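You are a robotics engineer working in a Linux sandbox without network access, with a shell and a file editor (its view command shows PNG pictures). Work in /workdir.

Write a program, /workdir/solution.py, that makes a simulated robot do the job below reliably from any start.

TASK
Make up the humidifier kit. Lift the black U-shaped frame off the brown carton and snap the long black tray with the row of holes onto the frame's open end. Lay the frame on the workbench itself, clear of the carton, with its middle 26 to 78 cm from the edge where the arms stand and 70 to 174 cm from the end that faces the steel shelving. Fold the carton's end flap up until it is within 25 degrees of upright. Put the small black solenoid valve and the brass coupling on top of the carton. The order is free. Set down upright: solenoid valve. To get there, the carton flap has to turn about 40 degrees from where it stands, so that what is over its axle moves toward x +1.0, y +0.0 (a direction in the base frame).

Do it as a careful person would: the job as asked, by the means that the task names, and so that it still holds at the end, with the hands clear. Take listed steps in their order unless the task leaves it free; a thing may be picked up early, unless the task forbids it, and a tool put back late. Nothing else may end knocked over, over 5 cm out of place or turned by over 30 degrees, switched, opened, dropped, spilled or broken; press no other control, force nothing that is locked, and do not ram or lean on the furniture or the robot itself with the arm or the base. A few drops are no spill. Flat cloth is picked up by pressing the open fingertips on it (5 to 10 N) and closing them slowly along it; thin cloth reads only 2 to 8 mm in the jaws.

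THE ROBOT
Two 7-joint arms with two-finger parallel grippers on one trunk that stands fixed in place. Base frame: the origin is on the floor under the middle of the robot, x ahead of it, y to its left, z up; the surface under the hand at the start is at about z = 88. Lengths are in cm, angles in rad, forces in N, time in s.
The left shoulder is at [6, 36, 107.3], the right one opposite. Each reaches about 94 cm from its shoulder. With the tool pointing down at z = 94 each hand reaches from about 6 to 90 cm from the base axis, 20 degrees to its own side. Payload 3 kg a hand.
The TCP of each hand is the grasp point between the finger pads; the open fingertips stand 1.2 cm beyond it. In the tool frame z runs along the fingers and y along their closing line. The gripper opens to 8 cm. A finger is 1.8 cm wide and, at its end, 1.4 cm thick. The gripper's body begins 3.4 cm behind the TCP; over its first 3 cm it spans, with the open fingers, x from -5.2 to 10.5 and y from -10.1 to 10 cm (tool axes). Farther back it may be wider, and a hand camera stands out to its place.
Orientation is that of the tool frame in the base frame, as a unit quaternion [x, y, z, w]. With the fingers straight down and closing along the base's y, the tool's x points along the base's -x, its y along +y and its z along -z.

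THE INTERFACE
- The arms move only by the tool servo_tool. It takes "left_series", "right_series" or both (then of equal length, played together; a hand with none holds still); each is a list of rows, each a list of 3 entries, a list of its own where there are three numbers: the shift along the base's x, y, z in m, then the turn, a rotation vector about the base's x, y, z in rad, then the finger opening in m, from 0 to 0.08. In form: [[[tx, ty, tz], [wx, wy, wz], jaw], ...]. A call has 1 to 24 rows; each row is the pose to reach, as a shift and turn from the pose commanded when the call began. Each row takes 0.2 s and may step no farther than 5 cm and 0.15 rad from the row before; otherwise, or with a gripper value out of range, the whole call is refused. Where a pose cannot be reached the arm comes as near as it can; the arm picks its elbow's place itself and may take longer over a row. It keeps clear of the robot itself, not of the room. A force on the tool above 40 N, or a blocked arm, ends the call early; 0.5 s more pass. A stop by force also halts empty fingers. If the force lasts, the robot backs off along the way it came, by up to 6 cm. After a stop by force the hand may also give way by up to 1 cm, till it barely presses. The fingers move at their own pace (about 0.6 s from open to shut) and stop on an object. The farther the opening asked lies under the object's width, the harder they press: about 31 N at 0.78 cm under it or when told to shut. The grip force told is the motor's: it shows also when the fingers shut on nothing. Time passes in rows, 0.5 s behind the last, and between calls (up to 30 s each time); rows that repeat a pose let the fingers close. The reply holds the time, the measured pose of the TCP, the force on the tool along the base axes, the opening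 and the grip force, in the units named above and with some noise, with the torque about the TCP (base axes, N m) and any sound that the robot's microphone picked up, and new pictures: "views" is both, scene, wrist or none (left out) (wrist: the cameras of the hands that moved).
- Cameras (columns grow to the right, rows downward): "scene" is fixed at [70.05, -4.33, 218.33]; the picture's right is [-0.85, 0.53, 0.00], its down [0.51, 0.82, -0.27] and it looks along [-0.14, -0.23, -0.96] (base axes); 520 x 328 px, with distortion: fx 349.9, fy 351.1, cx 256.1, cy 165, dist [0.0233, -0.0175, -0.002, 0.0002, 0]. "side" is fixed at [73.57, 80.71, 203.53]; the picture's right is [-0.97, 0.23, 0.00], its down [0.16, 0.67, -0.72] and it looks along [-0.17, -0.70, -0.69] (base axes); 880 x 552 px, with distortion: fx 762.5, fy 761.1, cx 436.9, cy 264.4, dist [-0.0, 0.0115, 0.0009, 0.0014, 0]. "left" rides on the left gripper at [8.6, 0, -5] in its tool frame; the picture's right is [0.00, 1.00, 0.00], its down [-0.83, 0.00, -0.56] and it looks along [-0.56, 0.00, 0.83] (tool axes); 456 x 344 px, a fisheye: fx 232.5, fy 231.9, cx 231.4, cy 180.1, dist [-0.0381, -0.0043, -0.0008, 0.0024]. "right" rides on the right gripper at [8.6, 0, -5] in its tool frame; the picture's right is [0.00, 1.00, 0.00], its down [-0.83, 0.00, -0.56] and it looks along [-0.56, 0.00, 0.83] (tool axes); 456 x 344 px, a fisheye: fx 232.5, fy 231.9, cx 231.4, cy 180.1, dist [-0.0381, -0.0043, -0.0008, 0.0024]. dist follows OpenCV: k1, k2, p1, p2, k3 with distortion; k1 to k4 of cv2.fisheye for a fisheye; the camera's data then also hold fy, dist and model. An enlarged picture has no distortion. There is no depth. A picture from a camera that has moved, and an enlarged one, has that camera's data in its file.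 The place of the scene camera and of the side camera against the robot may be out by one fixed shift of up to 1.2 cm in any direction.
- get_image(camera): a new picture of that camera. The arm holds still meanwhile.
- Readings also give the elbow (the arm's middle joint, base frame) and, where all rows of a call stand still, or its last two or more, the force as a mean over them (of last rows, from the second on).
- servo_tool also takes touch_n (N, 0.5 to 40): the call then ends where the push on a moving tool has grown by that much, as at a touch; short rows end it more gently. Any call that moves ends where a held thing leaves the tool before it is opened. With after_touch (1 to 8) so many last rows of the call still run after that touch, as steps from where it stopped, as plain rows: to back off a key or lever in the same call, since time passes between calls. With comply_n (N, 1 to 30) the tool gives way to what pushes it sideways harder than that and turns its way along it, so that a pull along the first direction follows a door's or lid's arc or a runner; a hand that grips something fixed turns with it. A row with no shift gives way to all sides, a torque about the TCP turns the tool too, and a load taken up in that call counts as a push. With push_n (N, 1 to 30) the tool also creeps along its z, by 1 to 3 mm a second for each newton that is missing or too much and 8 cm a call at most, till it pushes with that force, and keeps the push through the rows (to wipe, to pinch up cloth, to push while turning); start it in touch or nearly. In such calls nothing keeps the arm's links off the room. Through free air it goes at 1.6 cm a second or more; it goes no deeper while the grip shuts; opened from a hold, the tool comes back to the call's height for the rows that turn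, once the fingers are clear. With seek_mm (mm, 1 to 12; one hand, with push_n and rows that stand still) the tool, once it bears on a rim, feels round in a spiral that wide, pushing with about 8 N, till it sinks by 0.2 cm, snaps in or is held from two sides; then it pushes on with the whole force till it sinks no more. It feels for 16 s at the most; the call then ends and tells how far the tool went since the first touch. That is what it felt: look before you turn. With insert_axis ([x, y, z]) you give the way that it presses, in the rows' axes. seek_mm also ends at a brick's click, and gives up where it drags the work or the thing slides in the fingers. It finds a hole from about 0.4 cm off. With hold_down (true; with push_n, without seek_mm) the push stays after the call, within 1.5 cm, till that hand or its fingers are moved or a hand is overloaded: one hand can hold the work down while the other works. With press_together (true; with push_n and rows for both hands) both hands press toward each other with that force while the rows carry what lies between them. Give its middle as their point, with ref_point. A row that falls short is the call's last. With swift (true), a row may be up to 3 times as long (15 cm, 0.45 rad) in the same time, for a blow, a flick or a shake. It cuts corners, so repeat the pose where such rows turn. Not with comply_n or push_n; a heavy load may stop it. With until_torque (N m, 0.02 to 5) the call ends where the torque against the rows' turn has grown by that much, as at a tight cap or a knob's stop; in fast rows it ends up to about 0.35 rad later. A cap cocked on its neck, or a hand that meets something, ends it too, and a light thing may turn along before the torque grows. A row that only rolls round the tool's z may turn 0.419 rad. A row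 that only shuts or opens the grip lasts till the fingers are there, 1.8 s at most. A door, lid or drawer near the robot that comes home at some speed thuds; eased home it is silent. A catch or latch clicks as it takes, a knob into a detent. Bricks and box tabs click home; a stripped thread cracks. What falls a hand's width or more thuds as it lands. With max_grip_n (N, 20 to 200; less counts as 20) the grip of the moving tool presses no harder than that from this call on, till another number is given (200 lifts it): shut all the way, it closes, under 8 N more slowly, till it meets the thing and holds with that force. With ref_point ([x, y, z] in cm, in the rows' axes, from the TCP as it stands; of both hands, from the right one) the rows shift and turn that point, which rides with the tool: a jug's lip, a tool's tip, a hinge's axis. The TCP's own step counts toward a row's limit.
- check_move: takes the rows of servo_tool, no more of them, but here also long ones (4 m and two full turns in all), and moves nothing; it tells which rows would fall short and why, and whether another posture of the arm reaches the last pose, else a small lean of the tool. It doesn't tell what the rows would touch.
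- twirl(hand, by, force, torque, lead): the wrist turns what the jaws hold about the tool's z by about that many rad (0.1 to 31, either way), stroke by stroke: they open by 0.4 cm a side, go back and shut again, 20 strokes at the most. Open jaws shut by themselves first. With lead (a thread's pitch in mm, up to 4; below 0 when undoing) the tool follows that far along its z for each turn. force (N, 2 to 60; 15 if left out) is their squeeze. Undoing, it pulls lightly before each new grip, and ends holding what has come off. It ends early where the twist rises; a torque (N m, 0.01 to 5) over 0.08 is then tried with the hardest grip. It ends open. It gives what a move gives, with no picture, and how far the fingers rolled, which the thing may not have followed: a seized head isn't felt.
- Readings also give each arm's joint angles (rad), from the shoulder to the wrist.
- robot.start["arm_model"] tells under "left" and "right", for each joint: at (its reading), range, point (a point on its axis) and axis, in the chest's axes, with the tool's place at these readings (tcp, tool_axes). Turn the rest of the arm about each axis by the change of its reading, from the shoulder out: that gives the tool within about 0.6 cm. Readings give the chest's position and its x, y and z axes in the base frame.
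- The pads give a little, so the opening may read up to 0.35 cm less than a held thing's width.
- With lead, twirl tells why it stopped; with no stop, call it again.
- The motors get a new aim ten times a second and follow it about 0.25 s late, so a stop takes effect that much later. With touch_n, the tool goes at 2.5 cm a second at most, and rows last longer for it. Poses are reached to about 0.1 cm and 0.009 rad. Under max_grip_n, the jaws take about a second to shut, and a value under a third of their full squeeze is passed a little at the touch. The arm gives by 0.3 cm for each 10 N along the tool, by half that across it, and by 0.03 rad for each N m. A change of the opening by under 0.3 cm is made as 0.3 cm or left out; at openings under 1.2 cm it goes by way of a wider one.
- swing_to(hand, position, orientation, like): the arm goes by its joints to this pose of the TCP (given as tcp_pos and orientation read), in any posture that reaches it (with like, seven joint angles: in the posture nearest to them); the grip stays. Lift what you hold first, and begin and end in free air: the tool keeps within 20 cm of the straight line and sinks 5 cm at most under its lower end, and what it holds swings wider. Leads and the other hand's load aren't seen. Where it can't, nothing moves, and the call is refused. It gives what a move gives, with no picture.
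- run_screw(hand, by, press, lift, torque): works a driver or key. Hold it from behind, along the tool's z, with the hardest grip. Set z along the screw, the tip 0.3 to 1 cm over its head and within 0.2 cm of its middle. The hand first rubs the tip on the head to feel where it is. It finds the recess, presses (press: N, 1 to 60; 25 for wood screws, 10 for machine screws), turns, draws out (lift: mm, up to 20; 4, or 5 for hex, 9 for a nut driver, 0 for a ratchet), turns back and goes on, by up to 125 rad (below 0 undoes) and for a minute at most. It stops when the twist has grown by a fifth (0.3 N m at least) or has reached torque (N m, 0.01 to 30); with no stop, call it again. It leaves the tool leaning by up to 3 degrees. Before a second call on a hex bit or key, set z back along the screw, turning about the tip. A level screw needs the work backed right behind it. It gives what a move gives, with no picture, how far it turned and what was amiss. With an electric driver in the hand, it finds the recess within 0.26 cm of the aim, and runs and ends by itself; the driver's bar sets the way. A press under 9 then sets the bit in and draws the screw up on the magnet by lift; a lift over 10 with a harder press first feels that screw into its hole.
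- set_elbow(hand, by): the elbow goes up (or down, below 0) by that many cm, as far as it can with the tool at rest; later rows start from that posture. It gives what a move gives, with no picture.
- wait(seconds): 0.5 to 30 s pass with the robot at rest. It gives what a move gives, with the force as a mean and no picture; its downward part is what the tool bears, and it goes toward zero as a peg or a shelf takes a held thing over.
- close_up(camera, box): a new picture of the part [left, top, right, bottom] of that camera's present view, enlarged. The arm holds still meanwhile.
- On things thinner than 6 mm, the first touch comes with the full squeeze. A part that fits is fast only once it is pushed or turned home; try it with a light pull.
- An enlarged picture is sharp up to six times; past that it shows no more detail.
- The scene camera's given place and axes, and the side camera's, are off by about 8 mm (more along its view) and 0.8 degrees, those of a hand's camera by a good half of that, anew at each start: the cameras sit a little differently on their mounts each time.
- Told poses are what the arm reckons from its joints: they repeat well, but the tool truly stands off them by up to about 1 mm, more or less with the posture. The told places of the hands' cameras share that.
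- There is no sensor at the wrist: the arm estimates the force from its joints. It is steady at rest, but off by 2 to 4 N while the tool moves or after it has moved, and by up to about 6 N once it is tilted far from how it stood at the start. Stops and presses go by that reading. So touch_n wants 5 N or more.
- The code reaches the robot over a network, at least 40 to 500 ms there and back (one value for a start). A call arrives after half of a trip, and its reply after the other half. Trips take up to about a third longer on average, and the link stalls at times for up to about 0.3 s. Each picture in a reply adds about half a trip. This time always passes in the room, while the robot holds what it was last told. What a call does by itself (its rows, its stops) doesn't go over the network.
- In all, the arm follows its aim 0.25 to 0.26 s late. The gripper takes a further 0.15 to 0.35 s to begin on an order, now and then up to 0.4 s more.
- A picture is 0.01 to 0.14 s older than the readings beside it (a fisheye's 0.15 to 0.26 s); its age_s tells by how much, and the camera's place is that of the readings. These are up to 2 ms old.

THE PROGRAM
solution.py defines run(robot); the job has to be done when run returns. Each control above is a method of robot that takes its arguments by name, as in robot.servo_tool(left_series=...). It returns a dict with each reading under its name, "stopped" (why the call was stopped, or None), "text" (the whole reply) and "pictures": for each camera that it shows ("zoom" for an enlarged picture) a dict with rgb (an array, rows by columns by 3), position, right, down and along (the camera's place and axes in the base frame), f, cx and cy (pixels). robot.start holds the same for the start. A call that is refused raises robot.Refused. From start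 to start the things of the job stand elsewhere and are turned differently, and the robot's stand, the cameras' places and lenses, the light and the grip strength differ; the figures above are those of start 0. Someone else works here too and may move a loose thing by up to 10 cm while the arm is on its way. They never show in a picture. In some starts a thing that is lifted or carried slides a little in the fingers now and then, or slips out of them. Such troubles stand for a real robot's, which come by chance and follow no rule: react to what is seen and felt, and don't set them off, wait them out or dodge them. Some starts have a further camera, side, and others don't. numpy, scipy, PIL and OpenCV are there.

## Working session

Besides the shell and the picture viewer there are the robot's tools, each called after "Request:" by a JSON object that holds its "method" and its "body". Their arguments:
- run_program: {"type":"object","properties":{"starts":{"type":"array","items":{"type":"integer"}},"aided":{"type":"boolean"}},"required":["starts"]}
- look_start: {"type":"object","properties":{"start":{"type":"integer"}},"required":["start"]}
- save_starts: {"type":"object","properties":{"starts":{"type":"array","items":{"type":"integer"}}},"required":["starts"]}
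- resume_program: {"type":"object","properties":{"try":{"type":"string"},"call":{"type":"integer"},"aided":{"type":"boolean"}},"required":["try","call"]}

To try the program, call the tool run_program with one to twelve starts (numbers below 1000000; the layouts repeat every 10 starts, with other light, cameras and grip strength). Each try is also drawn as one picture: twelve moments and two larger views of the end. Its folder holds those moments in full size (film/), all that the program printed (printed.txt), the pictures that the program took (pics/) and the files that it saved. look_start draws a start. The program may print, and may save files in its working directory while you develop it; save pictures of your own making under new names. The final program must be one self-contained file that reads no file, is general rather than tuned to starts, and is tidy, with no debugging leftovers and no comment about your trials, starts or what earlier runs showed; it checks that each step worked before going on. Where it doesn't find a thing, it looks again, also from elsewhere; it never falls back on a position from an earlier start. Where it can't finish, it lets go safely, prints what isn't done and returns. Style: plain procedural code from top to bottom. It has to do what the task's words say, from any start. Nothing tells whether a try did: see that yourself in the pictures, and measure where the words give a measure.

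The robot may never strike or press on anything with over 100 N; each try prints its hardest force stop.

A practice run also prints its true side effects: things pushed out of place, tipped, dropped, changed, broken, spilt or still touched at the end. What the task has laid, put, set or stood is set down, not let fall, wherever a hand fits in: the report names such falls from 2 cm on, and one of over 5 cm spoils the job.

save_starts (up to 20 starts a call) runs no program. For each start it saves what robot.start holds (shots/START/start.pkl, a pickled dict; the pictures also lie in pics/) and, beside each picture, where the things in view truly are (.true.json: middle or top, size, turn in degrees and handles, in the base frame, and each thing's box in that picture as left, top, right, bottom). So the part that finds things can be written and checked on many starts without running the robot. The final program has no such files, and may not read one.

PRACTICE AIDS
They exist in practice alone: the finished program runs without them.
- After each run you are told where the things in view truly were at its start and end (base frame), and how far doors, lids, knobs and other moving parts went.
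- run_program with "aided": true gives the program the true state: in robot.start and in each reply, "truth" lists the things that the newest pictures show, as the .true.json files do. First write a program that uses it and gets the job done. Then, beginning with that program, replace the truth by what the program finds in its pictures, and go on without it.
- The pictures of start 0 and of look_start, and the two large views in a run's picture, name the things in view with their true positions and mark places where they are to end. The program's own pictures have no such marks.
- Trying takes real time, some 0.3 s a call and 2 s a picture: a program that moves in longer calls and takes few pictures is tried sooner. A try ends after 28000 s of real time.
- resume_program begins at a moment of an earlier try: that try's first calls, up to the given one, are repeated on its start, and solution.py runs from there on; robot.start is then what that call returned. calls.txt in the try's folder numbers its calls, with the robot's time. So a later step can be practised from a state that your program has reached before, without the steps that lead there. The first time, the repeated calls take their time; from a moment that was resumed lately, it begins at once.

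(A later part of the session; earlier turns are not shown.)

Request:
{"method": "run_program", "body": {"starts": [35,37,40,42,44,54,55,57,58], "aided": true}}

```text
start 35: the program ran to its end; ended at 775 s after 413 calls; force stops 0; side effects: none; picture: runs/030_start35/film.png
truly, at the start (base frame, cm): new pad frame middle [48.0, 5.2, 95.8], turned 180.0 degrees; grey workbench top [77.0, -25.0, 88.0], turned -90.0 degrees; carton flap middle [26.1, 8.0, 89.7], turned to 45.0 degrees (shut 0.0, open 170.0); brass coupling middle [41.2, -72.7, 89.4], turned -113.0 degrees; water panel carton middle [45.1, 8.0, 90.5], turned 0.0 degrees; solenoid valve middle [51.7, -34.1, 90.9], turned 6.0 degrees; clean distribution tray middle [50.0, -25.0, 90.5], turned 0.0 degrees; tuck tongue middle [25.1, 8.0, 91.9], turned to -0.0 degrees (shut 0.0, open 95.0)
truly, at the end (base frame, cm): new pad frame middle [80.1, 10.0, 91.3], turned 180.0 degrees; grey workbench top [77.0, -25.0, 88.0], turned -90.0 degrees; carton flap middle [27.4, 8.0, 90.3], turned to 18.5 degrees (shut 0.0, open 170.0); brass coupling middle [40.6, 3.2, 94.4], turned -30.0 degrees; water panel carton middle [45.5, 8.0, 90.5], turned 0.0 degrees; solenoid valve middle [55.1, 13.0, 95.9], turned 120.0 degrees; ink pad middle [60.4, 58.5, 88.6], turned -90.0 degrees; power switch middle [66.4, -89.5, 112.6], turned to 0.0 degrees (shut 0.0, open 70.0)
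truly, parts that move: carton flap turns from 0 (shut) to 170 (open) degrees: 45 at the start, 18.4 to 45 on the way, 18.5 at the end; tuck tongue turns from 0 (shut) to 95 (open) degrees: -0 at the start, -0 to 0.3 on the way, 0.3 at the end; power switch turns from 0 (shut) to 70 (open) degrees: 0 at the start, 0 to 0 on the way, 0 at the end; ink pad lid turns from 0 (shut) to 180 (open) degrees: 180 at the start, 180 to 180 on the way, 180 at the end; parcel scale tare button slides from 0 (shut) to 2 (open) mm: -0 at the start, -0 to -0 on the way, -0 at the end; spray bottle trigger turns from 0 (shut) to 20 (open) degrees: -0 at the start, -0 to -0 on the way, -0 at the end; humidity dial turns from 0 (shut) to 270 (open) degrees: 0 at the start, 0 to 0 on the way, 0 at the end; blower switch turns from 0 (shut) to 70 (open) degrees: 0 at the start, 0 to 0 on the way, 0 at the end
Setback: the valve slipped out of the hand.
Setback: the valve slipped out of the hand.
Setback: the valve slipped out of the hand.
The kit is made up.

start 37: the program ran to its end; ended at 487 s after 302 calls; force stops 0; side effects: none; picture: runs/030_start37/film.png
truly, at the start (base frame, cm): new pad frame middle [48.0, 0.2, 95.8], turned 180.0 degrees; grey workbench top [77.0, -30.0, 88.0], turned -90.0 degrees; carton flap middle [26.1, 3.0, 89.7], turned to 45.0 degrees (shut 0.0, open 170.0); brass coupling middle [38.7, -70.0, 89.4], turned 134.0 degrees; water panel carton middle [45.1, 3.0, 90.5], turned 0.0 degrees; solenoid valve middle [52.9, -51.2, 90.9], turned -148.0 degrees; clean distribution tray middle [50.0, -30.0, 90.5], turned 0.0 degrees; tuck tongue middle [25.1, 3.0, 91.9], turned to -0.0 degrees (shut 0.0, open 95.0)
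truly, at the end (base frame, cm): new pad frame middle [80.1, 5.2, 91.2], turned 180.0 degrees; grey workbench top [77.0, -30.0, 88.0], turned -90.0 degrees; carton flap middle [27.3, 3.0, 90.3], turned to 18.5 degrees (shut 0.0, open 170.0); brass coupling middle [40.5, -1.8, 94.4], turned 120.0 degrees; water panel carton middle [45.5, 3.0, 90.5], turned 0.0 degrees; solenoid valve middle [55.6, 8.3, 95.9], turned -60.0 degrees; ink pad middle [60.4, 53.5, 88.6], turned -90.0 degrees; rubber stamp middle [64.0, 65.0, 91.9], turned -86.0 degrees; ink pad lid middle [67.8, 53.5, 88.2], turned to 180.0 degrees (shut 0.0, open 180.0)
truly, parts that move: carton flap turns from 0 (shut) to 170 (open) degrees: 45 at the start, 18.5 to 45 on the way, 18.5 at the end; tuck tongue turns from 0 (shut) to 95 (open) degrees: -0 at the start, -0 to 0.2 on the way, 0.2 at the end; ink pad lid turns from 0 (shut) to 180 (open) degrees: 180 at the start, 180 to 180 on the way, 180 at the end; spray bottle trigger turns from 0 (shut) to 20 (open) degrees: -0 at the start, -0 to -0 on the way, -0 at the end; power switch turns from 0 (shut) to 70 (open) degrees: 0 at the start, 0 to 0 on the way, 0 at the end; humidity dial turns from 0 (shut) to 270 (open) degrees: 0 at the start, 0 to 0 on the way, 0 at the end; blower switch turns from 0 (shut) to 70 (open) degrees: 0 at the start, 0 to 0 on the way, 0 at the end; parcel scale tare button slides from 0 (shut) to 2 (open) mm: -0 at the start, -0 to -0 on the way, -0 at the end
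The kit is made up.

start 40: the program ran to its end; ended at 1294 s after 719 calls; force stops 0; side effects: solenoid tipped; picture: runs/030_start40/film.png
truly, at the start (base frame, cm): new pad frame middle [53.0, -4.8, 95.8], turned 180.0 degrees; grey workbench top [82.0, -35.0, 88.0], turned -90.0 degrees; carton flap middle [31.1, -2.0, 89.7], turned to 45.0 degrees (shut 0.0, open 170.0); brass coupling middle [67.0, -82.8, 89.4], turned 117.0 degrees; water panel carton middle [50.1, -2.0, 90.5], turned 0.0 degrees; solenoid valve middle [78.6, -31.0, 90.9], turned 80.0 degrees; clean distribution tray middle [55.0, -35.0, 90.5], turned 0.0 degrees; tuck tongue middle [30.1, -2.0, 91.9], turned to -0.0 degrees (shut 0.0, open 95.0)
truly, at the end (base frame, cm): new pad frame middle [87.3, 4.0, 91.2], turned -165.0 degrees; grey workbench top [82.0, -35.0, 88.0], turned -90.0 degrees; carton flap middle [32.4, -2.0, 90.3], turned to 18.5 degrees (shut 0.0, open 170.0); brass coupling middle [45.6, -7.1, 94.4], turned 120.0 degrees; water panel carton middle [50.6, -2.0, 90.5], turned 0.0 degrees; solenoid valve middle [76.0, -34.0, 90.0], turned 90.0 degrees; ink pad middle [65.4, 48.5, 88.6], turned -90.0 degrees; cleaning cloth middle [45.5, 70.4, 88.3], its own corners [[31.1, 83.5, 88.3], [32.5, 56.7, 88.6], [59.7, 57.8, 88.1], [59.0, 84.4, 88.3]], 96% lying open
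truly, parts that move: carton flap turns from 0 (shut) to 170 (open) degrees: 45 at the start, 18.5 to 45 on the way, 18.5 at the end; tuck tongue turns from 0 (shut) to 95 (open) degrees: -0 at the start, -0 to 0.2 on the way, 0.2 at the end; ink pad lid turns from 0 (shut) to 180 (open) degrees: 180 at the start, 180 to 180 on the way, 180 at the end; parcel scale tare button slides from 0 (shut) to 2 (open) mm: -0 at the start, -0 to -0 on the way, -0 at the end; spray bottle trigger turns from 0 (shut) to 20 (open) degrees: -0 at the start, -0 to -0 on the way, -0 at the end; power switch turns from 0 (shut) to 70 (open) degrees: 0 at the start, 0 to 0 on the way, 0 at the end; humidity dial turns from 0 (shut) to 270 (open) degrees: 0 at the start, 0 to 0 on the way, 0 at the end; water valve lever turns from 0 (shut) to 90 (open) degrees: 0 at the start, 0 to 0 on the way, 0 at the end
Setback: the valve slipped out of the hand.
Setback: the coupling is no longer where it was.
Setback: the valve slipped out of the hand.
Not done: the valve is not on the carton.

start 42: the program ran to its end; ended at 606 s after 370 calls; force stops 0; side effects: pipe coupling tipped; picture: runs/030_start42/film.png
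truly, at the start (base frame, cm): new pad frame middle [48.0, -4.8, 95.8], turned 180.0 degrees; grey workbench top [77.0, -35.0, 88.0], turned -90.0 degrees; carton flap middle [26.1, -2.0, 89.7], turned to 45.0 degrees (shut 0.0, open 170.0); brass coupling middle [36.0, -64.9, 89.4], turned -34.0 degrees; water panel carton middle [45.1, -2.0, 90.5], turned 0.0 degrees; solenoid valve middle [54.9, -47.7, 90.9], turned -19.0 degrees; clean distribution tray middle [50.0, -35.0, 90.5], turned 0.0 degrees; tuck tongue middle [25.1, -2.0, 91.9], turned to -0.0 degrees (shut 0.0, open 95.0)
truly, at the end (base frame, cm): new pad frame middle [79.9, 0.0, 91.2], turned 180.0 degrees; grey workbench top [77.0, -35.0, 88.0], turned -90.0 degrees; carton flap middle [27.3, -2.0, 90.3], turned to 18.5 degrees (shut 0.0, open 170.0); brass coupling middle [40.3, -7.1, 94.3], turned 120.0 degrees; water panel carton middle [45.4, -2.0, 90.5], turned 0.0 degrees; solenoid valve middle [55.7, 3.0, 95.9], turned -60.0 degrees; ink pad middle [60.4, 48.5, 88.6], turned -90.0 degrees; rubber stamp middle [64.0, 60.0, 91.9], turned -86.0 degrees; cleaning cloth middle [40.5, 70.4, 88.3], its own corners [[26.1, 83.5, 88.3], [27.5, 56.7, 88.6], [54.7, 57.8, 88.1], [54.0, 84.4, 88.3]], 96% lying open; ink pad lid middle [67.8, 48.5, 88.2], turned to 180.0 degrees (shut 0.0, open 180.0)
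truly, parts that move: carton flap turns from 0 (shut) to 170 (open) degrees: 45 at the start, 18.4 to 45 on the way, 18.5 at the end; tuck tongue turns from 0 (shut) to 95 (open) degrees: -0 at the start, -0 to 0.2 on the way, 0.2 at the end; ink pad lid turns from 0 (shut) to 180 (open) degrees: 180 at the start, 180 to 180 on the way, 180 at the end; parcel scale tare button slides from 0 (shut) to 2 (open) mm: -0 at the start, -0 to -0 on the way, -0 at the end; spray bottle trigger turns from 0 (shut) to 20 (open) degrees: -0 at the start, -0 to -0 on the way, -0 at the end; power switch turns from 0 (shut) to 70 (open) degrees: 0 at the start, 0 to 0 on the way, 0 at the end; humidity dial turns from 0 (shut) to 270 (open) degrees: 0 at the start, 0 to 0 on the way, 0 at the end; water valve lever turns from 0 (shut) to 90 (open) degrees: 0 at the start, 0 to 0 on the way, 0 at the end
Setback: the valve slipped out of the hand.
Setback: the valve slipped out of the hand.
Setback: the coupling slipped out of the hand.
The kit is made up.

start 44: the program ran to its end; ended at 526 s after 309 calls; force stops 0; side effects: none; picture: runs/030_start44/film.png
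truly, at the start (base frame, cm): new pad frame middle [53.0, -4.8, 95.8], turned 180.0 degrees; grey workbench top [82.0, -35.0, 88.0], turned -90.0 degrees; carton flap middle [31.1, -2.0, 89.7], turned to 45.0 degrees (shut 0.0, open 170.0); brass coupling middle [32.8, -55.9, 89.4], turned 145.0 degrees; water panel carton middle [50.1, -2.0, 90.5], turned 0.0 degrees; solenoid valve middle [79.4, -55.5, 90.9], turned -49.0 degrees; clean distribution tray middle [55.0, -35.0, 90.5], turned 0.0 degrees; ink pad middle [65.4, 48.5, 88.6], turned -90.0 degrees; ink pad lid middle [72.8, 48.5, 88.2], turned to 180.0 degrees (shut 0.0, open 180.0)
truly, at the end (base frame, cm): new pad frame middle [84.4, 7.9, 91.2], turned 180.0 degrees; grey workbench top [82.0, -35.0, 88.0], turned -90.0 degrees; carton flap middle [32.4, -1.9, 90.3], turned to 18.5 degrees (shut 0.0, open 170.0); brass coupling middle [45.5, -6.8, 94.4], turned -60.0 degrees; water panel carton middle [50.5, -2.0, 90.5], turned 0.0 degrees; solenoid valve middle [60.7, 3.2, 95.9], turned -60.0 degrees; ink pad middle [65.4, 48.5, 88.6], turned -90.0 degrees; cleaning cloth middle [45.5, 70.4, 88.3], its own corners [[31.1, 83.5, 88.3], [32.5, 56.7, 88.6], [59.7, 57.8, 88.1], [59.0, 84.4, 88.3]], 96% lying open
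truly, parts that move: carton flap turns from 0 (shut) to 170 (open) degrees: 45 at the start, 18.5 to 45 on the way, 18.5 at the end; ink pad lid turns from 0 (shut) to 180 (open) degrees: 180 at the start, 180 to 180 on the way, 180 at the end; tuck tongue turns from 0 (shut) to 95 (open) degrees: -0 at the start, -0 to 0.1 on the way, 0 at the end; parcel scale tare button slides from 0 (shut) to 2 (open) mm: -0 at the start, -0 to -0 on the way, -0 at the end; spray bottle trigger turns from 0 (shut) to 20 (open) degrees: -0 at the start, -0 to -0 on the way, -0 at the end; power switch turns from 0 (shut) to 70 (open) degrees: 0 at the start, 0 to 0 on the way, 0 at the end; dial turns from 0 (shut) to 355 (open) degrees: 0 at the start, 0 to 0 on the way, 0 at the end
The kit is made up.

start 54: the program ran to its end; ended at 562 s after 357 calls; force stops 0; side effects: none; picture: runs/030_start54/film.png
truly, at the start (base frame, cm): new pad frame middle [53.0, -4.8, 95.8], turned 180.0 degrees; grey workbench top [82.0, -35.0, 88.0], turned -90.0 degrees; carton flap middle [31.1, -2.0, 89.7], turned to 45.0 degrees (shut 0.0, open 170.0); brass coupling middle [32.8, -55.9, 89.4], turned 144.0 degrees; water panel carton middle [50.1, -2.0, 90.5], turned 0.0 degrees; solenoid valve middle [79.4, -55.6, 90.9], turned -49.0 degrees; clean distribution tray middle [55.0, -35.0, 90.5], turned 0.0 degrees; tuck tongue middle [30.1, -2.0, 91.9], turned to -0.0 degrees (shut 0.0, open 95.0)
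truly, at the end (base frame, cm): new pad frame middle [87.2, 3.7, 91.2], turned -165.0 degrees; grey workbench top [82.0, -35.0, 88.0], turned -90.0 degrees; carton flap middle [32.4, -2.0, 90.3], turned to 18.5 degrees (shut 0.0, open 170.0); brass coupling middle [45.5, -7.0, 94.4], turned -60.0 degrees; water panel carton middle [50.5, -2.0, 90.5], turned 0.0 degrees; solenoid valve middle [60.7, 3.0, 95.9], turned -60.0 degrees; ink pad middle [65.4, 48.5, 88.6], turned -90.0 degrees; cleaning cloth middle [45.6, 70.4, 88.3], its own corners [[31.2, 83.5, 88.3], [32.5, 56.7, 88.6], [59.7, 57.8, 88.1], [59.0, 84.4, 88.3]], 96% lying open
truly, parts that move: carton flap turns from 0 (shut) to 170 (open) degrees: 45 at the start, 18.5 to 45 on the way, 18.5 at the end; tuck tongue turns from 0 (shut) to 95 (open) degrees: -0 at the start, -0 to 0.2 on the way, 0.2 at the end; ink pad lid turns from 0 (shut) to 180 (open) degrees: 180 at the start, 180 to 180 on the way, 180 at the end; parcel scale tare button slides from 0 (shut) to 2 (open) mm: -0 at the start, -0 to -0 on the way, -0 at the end; spray bottle trigger turns from 0 (shut) to 20 (open) degrees: -0 at the start, -0 to -0 on the way, -0 at the end; power switch turns from 0 (shut) to 70 (open) degrees: 0 at the start, 0 to 0 on the way, 0 at the end; humidity dial turns from 0 (shut) to 270 (open) degrees: 0 at the start, 0 to 0 on the way, 0 at the end
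Setback: the valve slipped out of the hand.
Setback: the valve slipped out of the hand.
The kit is made up.

start 55: the program ran to its end; ended at 758 s after 413 calls; force stops 0; side effects: none; picture: runs/030_start55/film.png
truly, at the start (base frame, cm): new pad frame middle [48.0, 5.2, 95.8], turned 180.0 degrees; grey workbench top [77.0, -25.0, 88.0], turned -90.0 degrees; carton flap middle [26.1, 8.0, 89.7], turned to 45.0 degrees (shut 0.0, open 170.0); brass coupling middle [41.2, -72.7, 89.4], turned -113.0 degrees; water panel carton middle [45.1, 8.0, 90.5], turned 0.0 degrees; solenoid valve middle [51.7, -34.1, 90.9], turned 6.0 degrees; clean distribution tray middle [50.0, -25.0, 90.5], turned 0.0 degrees; tuck tongue middle [25.1, 8.0, 91.9], turned to -0.0 degrees (shut 0.0, open 95.0)
truly, at the end (base frame, cm): new pad frame middle [79.8, 9.0, 91.2], turned 180.0 degrees; grey workbench top [77.0, -25.0, 88.0], turned -90.0 degrees; carton flap middle [27.5, 8.1, 90.3], turned to 18.5 degrees (shut 0.0, open 170.0); brass coupling middle [40.6, 2.9, 94.4], turned -30.0 degrees; water panel carton middle [45.6, 8.1, 90.5], turned 0.0 degrees; solenoid valve middle [55.3, 13.1, 95.9], turned 60.0 degrees; power switch middle [66.4, -89.5, 112.6], turned to 0.0 degrees (shut 0.0, open 70.0)
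truly, parts that move: carton flap turns from 0 (shut) to 170 (open) degrees: 45 at the start, 18.4 to 45 on the way, 18.5 at the end; tuck tongue turns from 0 (shut) to 95 (open) degrees: -0 at the start, -0 to 0.3 on the way, 0.3 at the end; power switch turns from 0 (shut) to 70 (open) degrees: 0 at the start, 0 to 0 on the way, 0 at the end; ink pad lid turns from 0 (shut) to 180 (open) degrees: 180 at the start, 180 to 180 on the way, 180 at the end; parcel scale tare button slides from 0 (shut) to 2 (open) mm: -0 at the start, -0 to -0 on the way, -0 at the end; spray bottle trigger turns from 0 (shut) to 20 (open) degrees: -0 at the start, -0 to -0 on the way, -0 at the end; humidity dial turns from 0 (shut) to 270 (open) degrees: 0 at the start, 0 to 0 on the way, 0 at the end; blower switch turns from 0 (shut) to 70 (open) degrees: 0 at the start, 0 to 0 on the way, 0 at the end
Setback: the valve is no longer where it was.
Setback: the valve slipped out of the hand.
Setback: the coupling slipped out of the hand.
The kit is made up.

start 57: the program ran to its end; ended at 603 s after 345 calls; force stops 0; side effects: none; picture: runs/030_start57/film.png
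truly, at the start (base frame, cm): new pad frame middle [48.0, 0.2, 95.8], turned 180.0 degrees; grey workbench top [77.0, -30.0, 88.0], turned -90.0 degrees; carton flap middle [26.1, 3.0, 89.7], turned to 45.0 degrees (shut 0.0, open 170.0); brass coupling middle [38.7, -70.0, 89.4], turned 134.0 degrees; water panel carton middle [45.1, 3.0, 90.5], turned 0.0 degrees; solenoid valve middle [52.9, -51.2, 90.9], turned -148.0 degrees; clean distribution tray middle [50.0, -30.0, 90.5], turned 0.0 degrees
truly, at the end (base frame, cm): new pad frame middle [79.8, 7.6, 91.2], turned 179.0 degrees; grey workbench top [77.0, -30.0, 88.0], turned -90.0 degrees; carton flap middle [27.2, 3.0, 90.3], turned to 18.5 degrees (shut 0.0, open 170.0); brass coupling middle [40.3, -1.8, 94.4], turned 120.0 degrees; water panel carton middle [45.4, 3.0, 90.5], turned 0.0 degrees; solenoid valve middle [55.8, 8.5, 95.9], turned -60.0 degrees; ink pad middle [60.4, 53.5, 88.6], turned -90.0 degrees; ink pad lid middle [67.8, 53.5, 88.2], turned to 180.0 degrees (shut 0.0, open 180.0)
truly, parts that move: carton flap turns from 0 (shut) to 170 (open) degrees: 45 at the start, 18.5 to 45 on the way, 18.5 at the end; ink pad lid turns from 0 (shut) to 180 (open) degrees: 180 at the start, 180 to 180 on the way, 180 at the end; tuck tongue turns from 0 (shut) to 95 (open) degrees: -0 at the start, -0 to 0.3 on the way, 0.3 at the end; parcel scale tare button slides from 0 (shut) to 2 (open) mm: -0 at the start, -0 to -0 on the way, -0 at the end; spray bottle trigger turns from 0 (shut) to 20 (open) degrees: -0 at the start, -0 to -0 on the way, -0 at the end; power switch turns from 0 (shut) to 70 (open) degrees: 0 at the start, 0 to 0 on the way, 0 at the end; humidity dial turns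 from 0 (shut) to 270 (open) degrees: 0 at the start, 0 to 0 on the way, 0 at the end; blower switch turns from 0 (shut) to 70 (open) degrees: 0 at the start, 0 to 0 on the way, 0 at the end
Setback: the valve slipped out of the hand.
Setback: the valve slipped out of the hand.
The kit is made up.

start 58: the program ran to its end; ended at 527 s after 315 calls; force stops 0; side effects: none; picture: runs/030_start58/film.png
truly, at the start (base frame, cm): new pad frame middle [48.0, -4.8, 95.8], turned 180.0 degrees; grey workbench top [77.0, -35.0, 88.0], turned -90.0 degrees; carton flap middle [26.1, -2.0, 89.7], turned to 45.0 degrees (shut 0.0, open 170.0); brass coupling middle [30.4, -63.9, 89.4], turned 52.0 degrees; water panel carton middle [45.1, -2.0, 90.5], turned 0.0 degrees; solenoid valve middle [60.8, -58.8, 90.9], turned -179.0 degrees; clean distribution tray middle [50.0, -35.0, 90.5], turned 0.0 degrees; tuck tongue middle [25.1, -2.0, 91.9], turned to -0.0 degrees (shut 0.0, open 95.0)
truly, at the end (base frame, cm): new pad frame middle [79.7, -0.4, 91.2], turned 179.0 degrees; grey workbench top [77.0, -35.0, 88.0], turned -90.0 degrees; carton flap middle [27.4, -2.0, 90.3], turned to 18.5 degrees (shut 0.0, open 170.0); brass coupling middle [40.4, -6.9, 94.4], turned 120.0 degrees; water panel carton middle [45.5, -2.0, 90.5], turned 0.0 degrees; solenoid valve middle [55.6, 3.1, 95.9], turned -60.0 degrees; ink pad middle [60.4, 48.5, 88.6], turned -90.0 degrees; rubber stamp middle [64.0, 60.0, 91.9], turned -86.0 degrees; cleaning cloth middle [40.5, 70.4, 88.3], its own corners [[26.1, 83.5, 88.3], [27.5, 56.7, 88.6], [54.7, 57.8, 88.1], [54.0, 84.4, 88.3]], 96% lying open; ink pad lid middle [67.8, 48.5, 88.2], turned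 to 180.0 degrees (shut 0.0, open 180.0)
truly, parts that move: carton flap turns from 0 (shut) to 170 (open) degrees: 45 at the start, 18.5 to 45 on the way, 18.5 at the end; tuck tongue turns from 0 (shut) to 95 (open) degrees: -0 at the start, -0 to 0.2 on the way, 0.2 at the end; ink pad lid turns from 0 (shut) to 180 (open) degrees: 180 at the start, 180 to 180 on the way, 180 at the end; spray bottle trigger turns from 0 (shut) to 20 (open) degrees: -0 at the start, -0 to -0 on the way, -0 at the end; power switch turns from 0 (shut) to 70 (open) degrees: 0 at the start, 0 to 0 on the way, 0 at the end; humidity dial turns from 0 (shut) to 270 (open) degrees: 0 at the start, 0 to 0 on the way, 0 at the end; parcel scale tare button slides from 0 (shut) to 2 (open) mm: -0 at the start, -0 to -0 on the way, -0 at the end; water valve lever turns from 0 (shut) to 90 (open) degrees: 0 at the start, 0 to 0 on the way, 0 at the end
Setback: the coupling is no longer where it was.
The kit is made up.
```

```bash
cd /workdir && sed -n '/took valve/,$p' runs/030_start40/log.txt | cut -c1-190 | head -70
```

```text
[354|35|c201] took valve w 3.21 g 21.4 slant 0 lean 0
[356|35|c203] STOP right stopped in row 6 (right hand): the held thing left the tool; the commanded  [75.12, -23.85, 101.44]
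Setback: the valve slipped out of the hand.
[374|38|c215] rec valve 13 True [0.55, 0.39, 0.55, 0.87] [81.63, -29.3, 89.83] [92.4, 0.1, 60.8] err[-0.1, 0.06, -0.3] y61.0 t90 5s
[388|39|c226] hover valve 0.88 [-0.01, 0.11, -0.0]  err[-0.13, 0.14, -0.3] y61.0 t90
[398|39|c231] took valve w 3.21 g 21.9 slant 2 lean 90
[409|39|c235] down False 0.08 w 3.21
[413|39|c237] set valve [74.6, -34.0, 89.73] [92.5, 0.1, 90.0]
[430|42|c248] rec valve 13 True [0.56, 0.55, 0.3, 0.74] [74.75, -34.04, 89.66] [90.4, 2.4, 89.6] err[-0.0, -0.06, -0.36] y90.0 t90 6s
[444|43|c256] hover valve 0.78 [-0.09, 0.09, -0.0]  err[-0.09, -0.02, -0.36] y90.0 t90
[454|43|c261] took valve w 3.21 g 21.7 slant 2 lean 90
[462|43|c264] down False 0.18 w 3.21
[466|43|c266] set valve [74.6, -34.0, 89.59] [90.3, 2.4, 90.0]
[483|46|c277] rec valve 13 True [0.57, 0.57, 0.29, 0.75] [74.67, -33.9, 89.65] [90.4, 6.4, 87.8] err[0.01, -0.11, -0.37] y90.0 t90 6s
[495|47|c282] hover valve 0.75 [-0.11, 0.11, -0.0]  err[-0.09, -0.04, -0.37] y90.0 t90
[504|47|c287] took valve w 3.21 g 21.0 slant 12 lean 80
[513|47|c290] down False 0.06 w 3.21
[516|47|c292] set valve [74.6, -34.0, 89.69] [90.4, 6.2, 90.0]
[534|50|c303] rec valve 13 True [0.57, 0.57, 0.3, 0.75] [74.72, -33.97, 89.58] [89.7, 2.1, 89.3] err[0.07, -0.01, -0.4] y90.0 t90 6s
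[548|51|c311] hover valve 0.74 [-0.06, 0.13, -0.0]  err[0.01, 0.05, -0.4] y90.0 t90
[557|51|c316] took valve w 3.21 g 21.4 slant 2 lean 90
[566|51|c319] down False 0.05 w 3.21
[569|51|c321] set valve [74.6, -34.0, 89.54] [89.7, 2.1, 90.0]
[586|54|c332] rec valve 13 True [0.56, 0.57, 0.57, 0.75] [74.63, -33.96, 89.63] [90.5, 2.5, 89.4] err[0.08, 0.01, -0.4] y90.0 t90 6s
[599|55|c341] hover valve 0.72 [-0.03, 0.07, -0.0]  err[0.05, 0.05, -0.4] y90.0 t90
[608|55|c346] took valve w 3.21 g 21.7 slant 11 lean 80
[617|55|c349] down False 0.06 w 3.21
[620|55|c351] set valve [74.6, -34.0, 89.61] [90.4, 2.6, 90.0]
[638|58|c362] rec valve 13 True [0.56, 0.56, 0.56, 0.76] [74.63, -33.99, 89.66] [90.3, 7.1, 87.8] err[0.07, -0.1, -0.35] y90.0 t90 6s
[650|59|c367] hover valve 0.76 [-0.09, 0.1, -0.0]  err[-0.02, -0.05, -0.35] y90.0 t90
[660|59|c372] took valve w 3.21 g 21.9 slant 12 lean 80
[668|59|c375] down False 0.07 w 3.21
[672|59|c377] set valve [74.6, -34.0, 89.7] [90.3, 7.1, 90.0]
[689|62|c388] rec valve 13 True [0.56, 0.56, 0.31, 0.75] [74.71, -33.94, 89.63] [90.3, 6.7, 87.4] err[0.05, -0.07, -0.39] y89.0 t90 6s
[702|63|c393] hover valve 0.71 [-0.05, 0.05, -0.0]  err[-0.0, -0.04, -0.39] y89.0 t90
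[711|63|c398] took valve w 3.21 g 21.7 slant 12 lean 80
[720|63|c401] down False -0.07 w 3.21
[723|63|c403] set valve [74.6, -34.0, 89.69] [90.2, 6.8, 90.0]
[742|66|c417] rec coupling 13 True 0.84 [67.03, -82.9, 89.3] [-0.0, 0.0, 117.6] err[0.03, -0.1, -0.1] y117.0 t0 0s
[751|67|c422] hover coupling 0.0 [0.0, 0.0, 0.0]  err[5.53, -7.9, -0.1] y117.0 t0
Setback: the coupling is no longer where it was.
[768|70|c435] rec coupling 13 True [0.86, 0.45, 0.41, 0.9] [61.56, -74.99, 89.3] [-0.0, -0.0, 117.2] err[0.06, 0.01, -0.1] y117.0 t0 2s
[780|71|c440] hover coupling 0.84 [-0.17, -0.09, -0.0]  err[-0.11, -0.08, -0.1] y117.0 t0
[789|71|c445] took coupling w 5.22 g 21.7 slant 0 lean 0
[804|71|c449] down False -0.04 w 5.19
[807|71|c451] set coupling [45.46, -7.1, 94.3] [0.0, 0.0, 120.0]
[822|74|c460] rec coupling 13 True 0.89 [45.62, -7.07, 94.3] [0.0, 0.0, 119.8] err[0.02, 0.03, -0.1] y120.0 t0 0s
[838|77|c469] rec carton 13 True 0.97 [50.66, -1.94, 93.0] [-0.0, -0.0, -0.1] err[0.06, 0.06, 0.0] y0.0 t0 0s
[842|78|c472] flap 19.5 18.5
[863|81|c491] rec kit 13 True 0.82 [87.31, 4.07, 91.15] [-1.1, 0.0, 15.7] err[0.01, 0.07, -0.05] y-165.0 t89 0s
[885|84|c503] rec valve 13 True [0.54, 0.28, 0.55, 0.74] [74.57, -33.81, 89.62] [89.6, 2.1, 88.6] err[0.02, 0.02, -0.35] y89.0 t90 5s
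[899|85|c511] hover valve 0.75 [-0.07, 0.09, -0.0]  err[-0.06, 0.05, -0.35] y89.0 t90
[909|85|c516] STOP right stopped in row 5 (right hand): the held thing left the tool; the commanded  [78.5, -33.93, 92.85]
Setback: the valve slipped out of the hand.
[927|88|c527] rec valve 13 True [0.54, 0.3, 0.26, 0.76] [73.5, -35.54, 89.72] [91.3, 1.7, 99.2] err[0.01, -0.07, -0.35] y100.0 t90 5s
[941|89|c535] hover valve 0.8 [-0.09, 0.06, -0.0]  err[-0.08, -0.02, -0.35] y100.0 t90
[950|89|c540] took valve w 3.21 g 21.5 slant 2 lean 90
[959|89|c543] down False 0.06 w 3.21
[963|89|c545] set valve [73.1, -34.0, 89.66] [91.4, 1.2, 90.0]
[980|92|c556] rec valve 13 True [0.56, 0.57, 0.29, 0.74] [73.31, -34.03, 89.66] [90.1, 2.6, 89.3] err[0.05, -0.07, -0.35] y90.0 t90 5s
[994|93|c564] hover valve 0.76 [-0.08, 0.11, -0.0]  err[-0.03, -0.03, -0.35] y90.0 t90
[1003|93|c569] took valve w 3.21 g 20.8 slant 2 lean 90
[1012|93|c572] down False 0.01 w 3.21
[1015|93|c574] set valve [73.1, -34.0, 89.58] [90.2, 2.4, 90.0]
[1032|96|c585] rec valve 13 True [0.53, 0.56, 0.29, 0.74] [73.26, -34.04, 89.6] [89.3, 2.6, 89.0] err[0.11, 0.01, -0.36] y90.0 t90 5s
[1046|97|c593] hover valve 0.75 [-0.04, 0.11, -0.0]  err[0.07, 0.07, -0.36] y90.0 t90
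[1055|97|c598] took valve w 3.21 g 21.8 slant 3 lean 90
[1064|97|c601] down False 0.09 w 3.21
[1067|97|c603] set valve [73.1, -34.0, 89.53] [89.1, 2.5, 90.0]
[1084|100|c614] rec valve 13 True [0.54, 0.31, 0.28, 0.74] [73.13, -33.94, 89.64] [90.4, 6.9, 87.8] err[0.08, -0.06, -0.38] y90.0 t90 6s
```

```bash
cd /workdir && for s in 35 42 54 55 57; do echo == $s; grep -E -A5 "took (valve|coupling)" runs/030_start$s/log.txt | grep -E "took|STOP|rec (valve|coupling)" | sed -E 's/stopped in row [0-9]+ \(right hand\): //' | cut -c1-170; done
```

```text
== 35
[213|25|c103] took valve w 3.2 g 20.8 slant 0 lean 0
[434|42|c235] took valve w 3.2 g 20.1 slant 0 lean 0
[437|42|c237] STOP right the held thing left the tool; the commanded  [51.64, -33.91, 95.23]
[458|45|c249] rec valve 13 True [0.91, 0.52, 0.29, 0.89] [51.12, -38.41, 88.0] [-0.0, -0.0, 84.7] err[0.32, -0.11, 0.05] y85.0 t0 6s
[482|46|c259] STOP right the held thing left the tool; the commanded  [51.18, -38.33, 95.16]
[527|50|c281] took valve w 3.2 g 20.0 slant 0 lean 0
[530|50|c283] STOP right the held thing left the tool; the commanded [53.43, -22.6, 95.22]
[551|53|c295] rec valve 13 True [0.93, 0.53, 0.31, 0.93] [53.24, -27.42, 88.0] [0.0, -0.0, 95.9] err[0.34, -0.02, 0.05] y95.0 t0 6s
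[574|54|c305] took valve w 3.2 g 20.5 slant 0 lean 0
[607|57|c322] rec valve 13 True 0.84 [55.4, 13.12, 93.0] [0.0, 0.0, 121.1] err[0.3, 0.12, 0.05] y120.0 t0 0s
[629|60|c332] rec coupling 13 True 0.9 [41.17, -72.74, 89.3] [0.0, 0.0, 66.5] err[-0.03, -0.04, -0.1] y-113.0 t0 0s
[647|61|c342] took coupling w 5.2 g 20.3 slant 0 lean 0
[682|64|c357] rec coupling 13 True 0.9 [40.54, 3.12, 94.3] [0.0, -0.0, 150.8] err[-0.06, -0.08, -0.1] y-30.0 t0 0s
== 42
[359|39|c218] took valve w 3.19 g 18.9 slant 0 lean 0
[361|39|c220] STOP right the held thing left the tool; the commanded  [55.0, -40.55, 95.21]
[381|42|c232] rec valve 13 True [0.82, 0.31, 0.58, 0.8] [53.59, -45.8, 88.0] [0.0, -0.0, 155.2] err[-0.11, -0.4, 0.05] y-26.0 t0 5s
[402|43|c242] took valve w 3.19 g 18.9 slant 0 lean 0
[432|46|c259] rec valve 13 True 0.87 [55.41, 2.78, 93.0] [0.0, 0.0, 119.7] err[-0.29, -0.22, 0.05] y-60.0 t0 0s
[449|49|c269] rec coupling 13 True 0.9 [36.04, -64.92, 89.3] [0.0, 0.0, 146.3] err[0.04, -0.02, -0.1] y-34.0 t0 0s
[467|50|c279] took coupling w 5.13 g 17.9 slant 0 lean 0
[471|50|c281] STOP right the held thing left the tool; the commanded [38.29, -33.76, 92.74]
[487|53|c293] rec coupling 13 True [0.91, 0.33, 0.5, 0.92] [36.99, -38.44, 89.3] [0.0, 0.0, 34.0] err[0.09, -0.04, -0.0] y33.0 t61 3s
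[506|54|c303] took coupling w 5.21 g 17.8 slant 0 lean 0
[532|57|c317] rec coupling 13 True 0.88 [40.32, -7.11, 94.3] [0.0, 0.0, 120.0] err[0.02, -0.01, -0.0] y120.0 t61 0s
== 54
[312|35|c201] took valve w 3.2 g 20.3 slant 0 lean 0
[316|35|c203] STOP right the held thing left the tool; the commanded [73.61, -38.49, 95.25]
[335|38|c216] rec valve 13 True [0.88, 0.55, 0.3, 0.88] [76.17, -42.81, 88.0] [-0.0, 0.0, 128.2] err[-0.33, -0.31, 0.05] y-52.0 t0 4s
[355|39|c226] took valve w 3.2 g 20.1 slant 0 lean 0
[358|39|c228] STOP right the held thing left the tool; the commanded  [71.51, -29.13, 95.28]
[377|42|c241] rec valve 13 True [0.89, 0.47, 0.32, 0.85] [71.98, -33.05, 88.0] [-0.0, -0.0, 118.9] err[-0.42, -0.25, 0.05] y-61.0 t0 4s
[397|43|c251] took valve w 3.2 g 20.5 slant 0 lean 0
[425|46|c267] rec valve 13 True 0.87 [60.33, 2.83, 93.0] [-0.0, -0.0, 120.0] err[-0.37, -0.17, 0.05] y-60.0 t0 0s
[442|49|c277] rec coupling 13 True 0.9 [32.73, -55.89, 89.3] [-0.0, 0.0, 144.3] err[-0.07, 0.01, -0.1] y144.0 t0 0s
[459|50|c287] took coupling w 5.21 g 20.5 slant 1 lean 0
[488|53|c302] rec coupling 13 True 0.91 [45.53, -6.97, 94.3] [-0.0, 0.0, -59.9] err[0.03, 0.03, -0.1] y-60.0 t0 0s
== 55
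[257|32|c127] took valve w 3.2 g 20.6 slant 0 lean 0
[518|53|c279] took valve w 3.2 g 21.2 slant 20 lean 50
[554|56|c300] rec valve 13 True 0.81 [55.61, 12.96, 93.0] [-0.0, -0.0, 60.1] err[0.31, -0.14, 0.05] y60.0 t0 0s
[575|59|c310] rec coupling 13 True 0.92 [41.33, -72.71, 89.3] [0.0, 0.0, 67.1] err[0.13, -0.01, -0.1] y-113.0 t0 0s
[592|60|c320] took coupling w 5.18 g 20.9 slant 0 lean 0
[595|60|c322] STOP right the held thing left the tool; the commanded  [41.15, -63.19, 92.88]
[613|63|c332] rec coupling 13 True [0.88, 0.48, 0.48, 0.91] [38.18, -66.38, 89.3] [0.0, 0.0, 105.1] err[0.08, 0.02, -0.1] y-75.0 t0 2s
[633|64|c342] took coupling w 5.18 g 21.5 slant 0 lean 0
[667|67|c357] rec coupling 13 True 0.91 [40.58, 2.99, 94.3] [0.0, -0.0, 149.4] err[-0.02, 0.09, -0.1] y-30.0 t0 0s
== 57
[334|35|c195] took valve w 3.2 g 18.1 slant 0 lean 0
[336|35|c197] STOP right the held thing left the tool; the commanded  [53.24, -39.15, 95.24]
[355|38|c209] rec valve 13 True [0.85, 0.38, 0.33, 0.85] [53.25, -44.46, 88.0] [-0.0, -0.0, 19.9] err[-0.15, 0.34, 0.05] y-161.0 t0 5s
[377|39|c219] took valve w 3.2 g 18.5 slant 0 lean 0
[381|39|c221] STOP right the held thing left the tool; the commanded [54.35, -16.09, 100.08]
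[397|42|c231] rec valve 13 True [0.84, 0.37, 0.84, 0.92] [55.03, -21.6, 89.29] [69.9, 0.4, 36.3] err[-0.12, 0.17, 0.6] y-144.0 t70 5s
[421|43|c241] took valve w 3.2 g 18.3 slant 40 lean 30
[452|46|c257] rec valve 13 True 0.85 [55.37, 8.3, 93.0] [0.0, 0.0, 119.0] err[-0.43, -0.2, 0.05] y-60.0 t0 0s
[471|49|c267] rec coupling 13 True 0.9 [38.68, -70.01, 89.3] [-0.0, 0.0, 133.6] err[-0.02, -0.01, -0.1] y134.0 t0 0s
[489|50|c277] took coupling w 5.2 g 18.2 slant 0 lean 0
[521|53|c292] rec coupling 13 True 0.9 [40.28, -1.74, 94.3] [-0.0, -0.0, 120.0] err[-0.02, 0.06, -0.1] y120.0 t0 0s
```

```bash
cd /workdir && cp p4_v29.py p4_move.py && cp p5_v29.py p5_job.py && cat mkprobe.py && cat e11.py | head -30 && cat dl.py && cat t21.py
```

```text
"""usage: mkprobe.py RUN PIC probe.py  -> solution.py with the state of that picture and run() = probe(robot)"""
import sys,pickle,base64,zlib,subprocess,numpy as np
subprocess.run(['./build.sh','dbg.py'])
D=pickle.load(open(f'runs/{sys.argv[1]}/data.pkl','rb'));d=D['log'][int(sys.argv[2])]
room=dict(D['room']);room['bare']=np.round(room['bare'],1).astype(np.float32)
pl=lambda p:(p[0].tolist(),p[1].as_quat().tolist())
st=dict(mounts={h:{k:v.tolist() for k,v in m.items()} for h,m in d['mounts'].items()},colour={h:c.tolist() for h,c in d['colour'].items()},
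  places={n:pl(p) for n,p in d['places'].items()},held={h:(n,pl(p)) for h,(n,p) in d['held'].items()},room={k:np.asarray(v).tolist() for k,v in room.items()})
blob=base64.b64encode(zlib.compress(pickle.dumps(st)))
s=open('solution.py').read()+f'''
import base64,zlib
def restore(robot):
    st=pickle.loads(zlib.decompress(base64.b64decode({blob!r})))
    up=lambda p:(np.array(p[0]),Rotation.from_quat(p[1]))
    MOUNTS.update({{h:{{k:np.array(v) for k,v in m.items()}} for h,m in st['mounts'].items()}})
    BENCH_COLOUR.update({{h:np.float32(c) for h,c in st['colour'].items()}})
    PLACES.update({{n:up(p) for n,p in st['places'].items()}});HELD.update({{h:(n,up(p)) for h,(n,p) in st['held'].items()}})
    ROOM.update(st['room']);ROOM['bare']=np.float32(ROOM['bare'])
    NOW.update(robot.start);JAWS.update({{h:0 if h in HELD else round(NOW[h+'_width']) for h in OTHER}})
def _run(robot):
    restore(robot);probe(robot)
def tell(*a): __import__('sys').stdout.write(' '.join(map(str,a))+'\\n')
'''+open(sys.argv[3]).read()
open('solution.py','w').write(s)
def state(robot):
    send(robot,'right',[tool('right')]*2,views='both');t=NOW['truth'];t={o['name']:o for o in (t['things'] if isinstance(t,dict) else t)}.get('brass coupling')
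    return t
def probe(robot):
    t=state(robot)
    for k,(h,v) in enumerate([(3.2,2.2),(6.3,0),(6.3,2.2),(8.2,0)]*6):
      try:
        PLACES['coupling']=upright('coupling',(*t['centre'][:2],88),t['yaw'])
        os=list(itertools.islice(grips('right','coupling',{}),6));os=[o for o in os if o[3][0]>4 and slant(chain(*o[:2]))<1]
        set_jaw(robot,'right',8);o=os[go(robot,'right',[[withdrawn(chain(*o[:2]),5),chain(*o[:2])] for o in os])];move(robot,'right',chain(*o[:2]),1);set_jaw(robot,'right',0)
        yaw=[0,45,-80][k//4%3]
        a=np.array([50,-55,89.6+h]),turn('z',yaw)*DOWN
        move(robot,'right',raised(tool('right'),h),1.5);move(robot,'right',a,3)
        rows=[[[0,v/100*i,0],[0,0,0],0 if i<3 else 0.08] for i in range(1,8)]
        NOW.update(robot.servo_tool(right_series=rows));JAWS['right']=8
        move(robot,'right',raised(tool('right'),8),4);move(robot,'right',(np.array([40,-52,112.]),DOWN),4)
        u=state(robot)
        tell(h,v,yaw,'|',t['tilt'],'>',u['tilt'],round(u['centre'][0]-50),round(u['centre'][1]+55),round((u['yaw']-yaw)%180-90));t=u
      except Exception as e: tell(repr(e),NOW['stopped']);break
import sys,pickle,time
exec(open('clean.py').read())
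from ds import mont
NAMES={'frame':'new pad frame','kit':'new pad frame','tray':'clean distribution tray','valve':'solenoid valve','coupling':'brass coupling','carton':'water panel carton'}
def data(run): return pickle.load(open(f'runs/{run}/data.pkl','rb'))
def pic(D,i):
    d=D['log'][i];MOUNTS.clear();MOUNTS.update({h:dict(m) for h,m in d['mounts'].items()});BENCH_COLOUR.clear();BENCH_COLOUR.update(d['colour'])
    PLACES.clear();PLACES.update(d['places']);HELD.clear();HELD.update(d['held'])
    p=develop(d['raw'],d['hand'],d['tool'],d['jaw']);p['truth']=d['truth'];p['n']=i;return p
def draw(p,things,k=2,crop=None,g=0.7):
    im=(255*(p['rgb']/255.)**g).astype(np.uint8)
    im[np.isnan(p['maps'][...,0])]//=np.array([1,2,2],np.uint8)
    im=cv2.resize(im,None,fx=k,fy=k,interpolation=cv2.INTER_CUBIC)
    cam=lens(p)
    for n,ps in things.items():
        m=outline(p,cam,SHAPES[n],ps,{a:b for a,b in things.items() if a!=n})
        for (u,v),t in zip(pixels(p,cam,m[0]),m[2]):
            cv2.circle(im,(int(((u+.5)*k-.5)*8),int(((v+.5)*k-.5)*8)),6,[(0,255,0),(255,0,0),(0,255,255)][t],-1,shift=3)
    if crop is not None:
        u,v=(pixels(p,cam,np.array(crop[0],float))*k).astype(int);h=crop[1]
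        im=cv2.copyMakeBorder(im,h,h,h,h,0)[v:v+2*h,u:u+2*h]
    return im
def show(ps): return np.round(ps[0],2).tolist(),np.round(ps[1].as_euler('xyz',degrees=True),2).tolist()
if __name__=='__main__':
    D=data(sys.argv[1]);ids=[int(a) for a in sys.argv[3:]]
    ims=[]
    for i in ids:
        p=pic(D,i);ims.append(draw(p,dict(PLACES),k=1))
    mont(ims,ids,int(sys.argv[2]))
from dl import *
rng=np.random.default_rng(1)
PLACES['carton']=upright('carton',(45.5,-2,88),0);PLACES['kit']=upright('kit',(79.5,0,88),0)
for name,rests in (('coupling',[(0,0)]),('coupling',[(0,90)]),('valve',[(0,0)]),('valve',SHAPES['valve']['rests'][1:])):
  for wall in ('carton','kit'):
    res=[];t=time.time()
    while len(res)<30:
        r=rests[rng.integers(len(rests))]
        pl=(rng.uniform(35,63),rng.uniform(-25,-16),88) if wall=='carton' else (rng.uniform(62,76),rng.uniform(-30,-18),88)
        ps=chain((np.array(pl,float),turn('z',rng.uniform(0,360))),resting(SHAPES[name],r))
        b=body(name,ps);g=min(-15.2-b[:,1].max() if b[:,0].min()<62.8 else 9,-19.9-b[:,1].max() if b[:,0].max()>65.9 else 9)
        if not 0.1<g<6: continue
        PLACES[name]=ps;th=besides(name)
        o=[o for o in itertools.islice(grips('right',name,th),60) if off_bearing('right',chain(*o[:2]))<125]
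        res.append([g,len(o)>0,bool(o) and stands(name,o[0][1])])
    res=np.array(res);PLACES.pop(name)
    print(name,rests[0],wall,[np.round(res[(res[:,0]>a)&(res[:,0]<a+2),1:].mean(0),2).tolist() for a in (0,2,4)],round((time.time()-t)/30,1))
```

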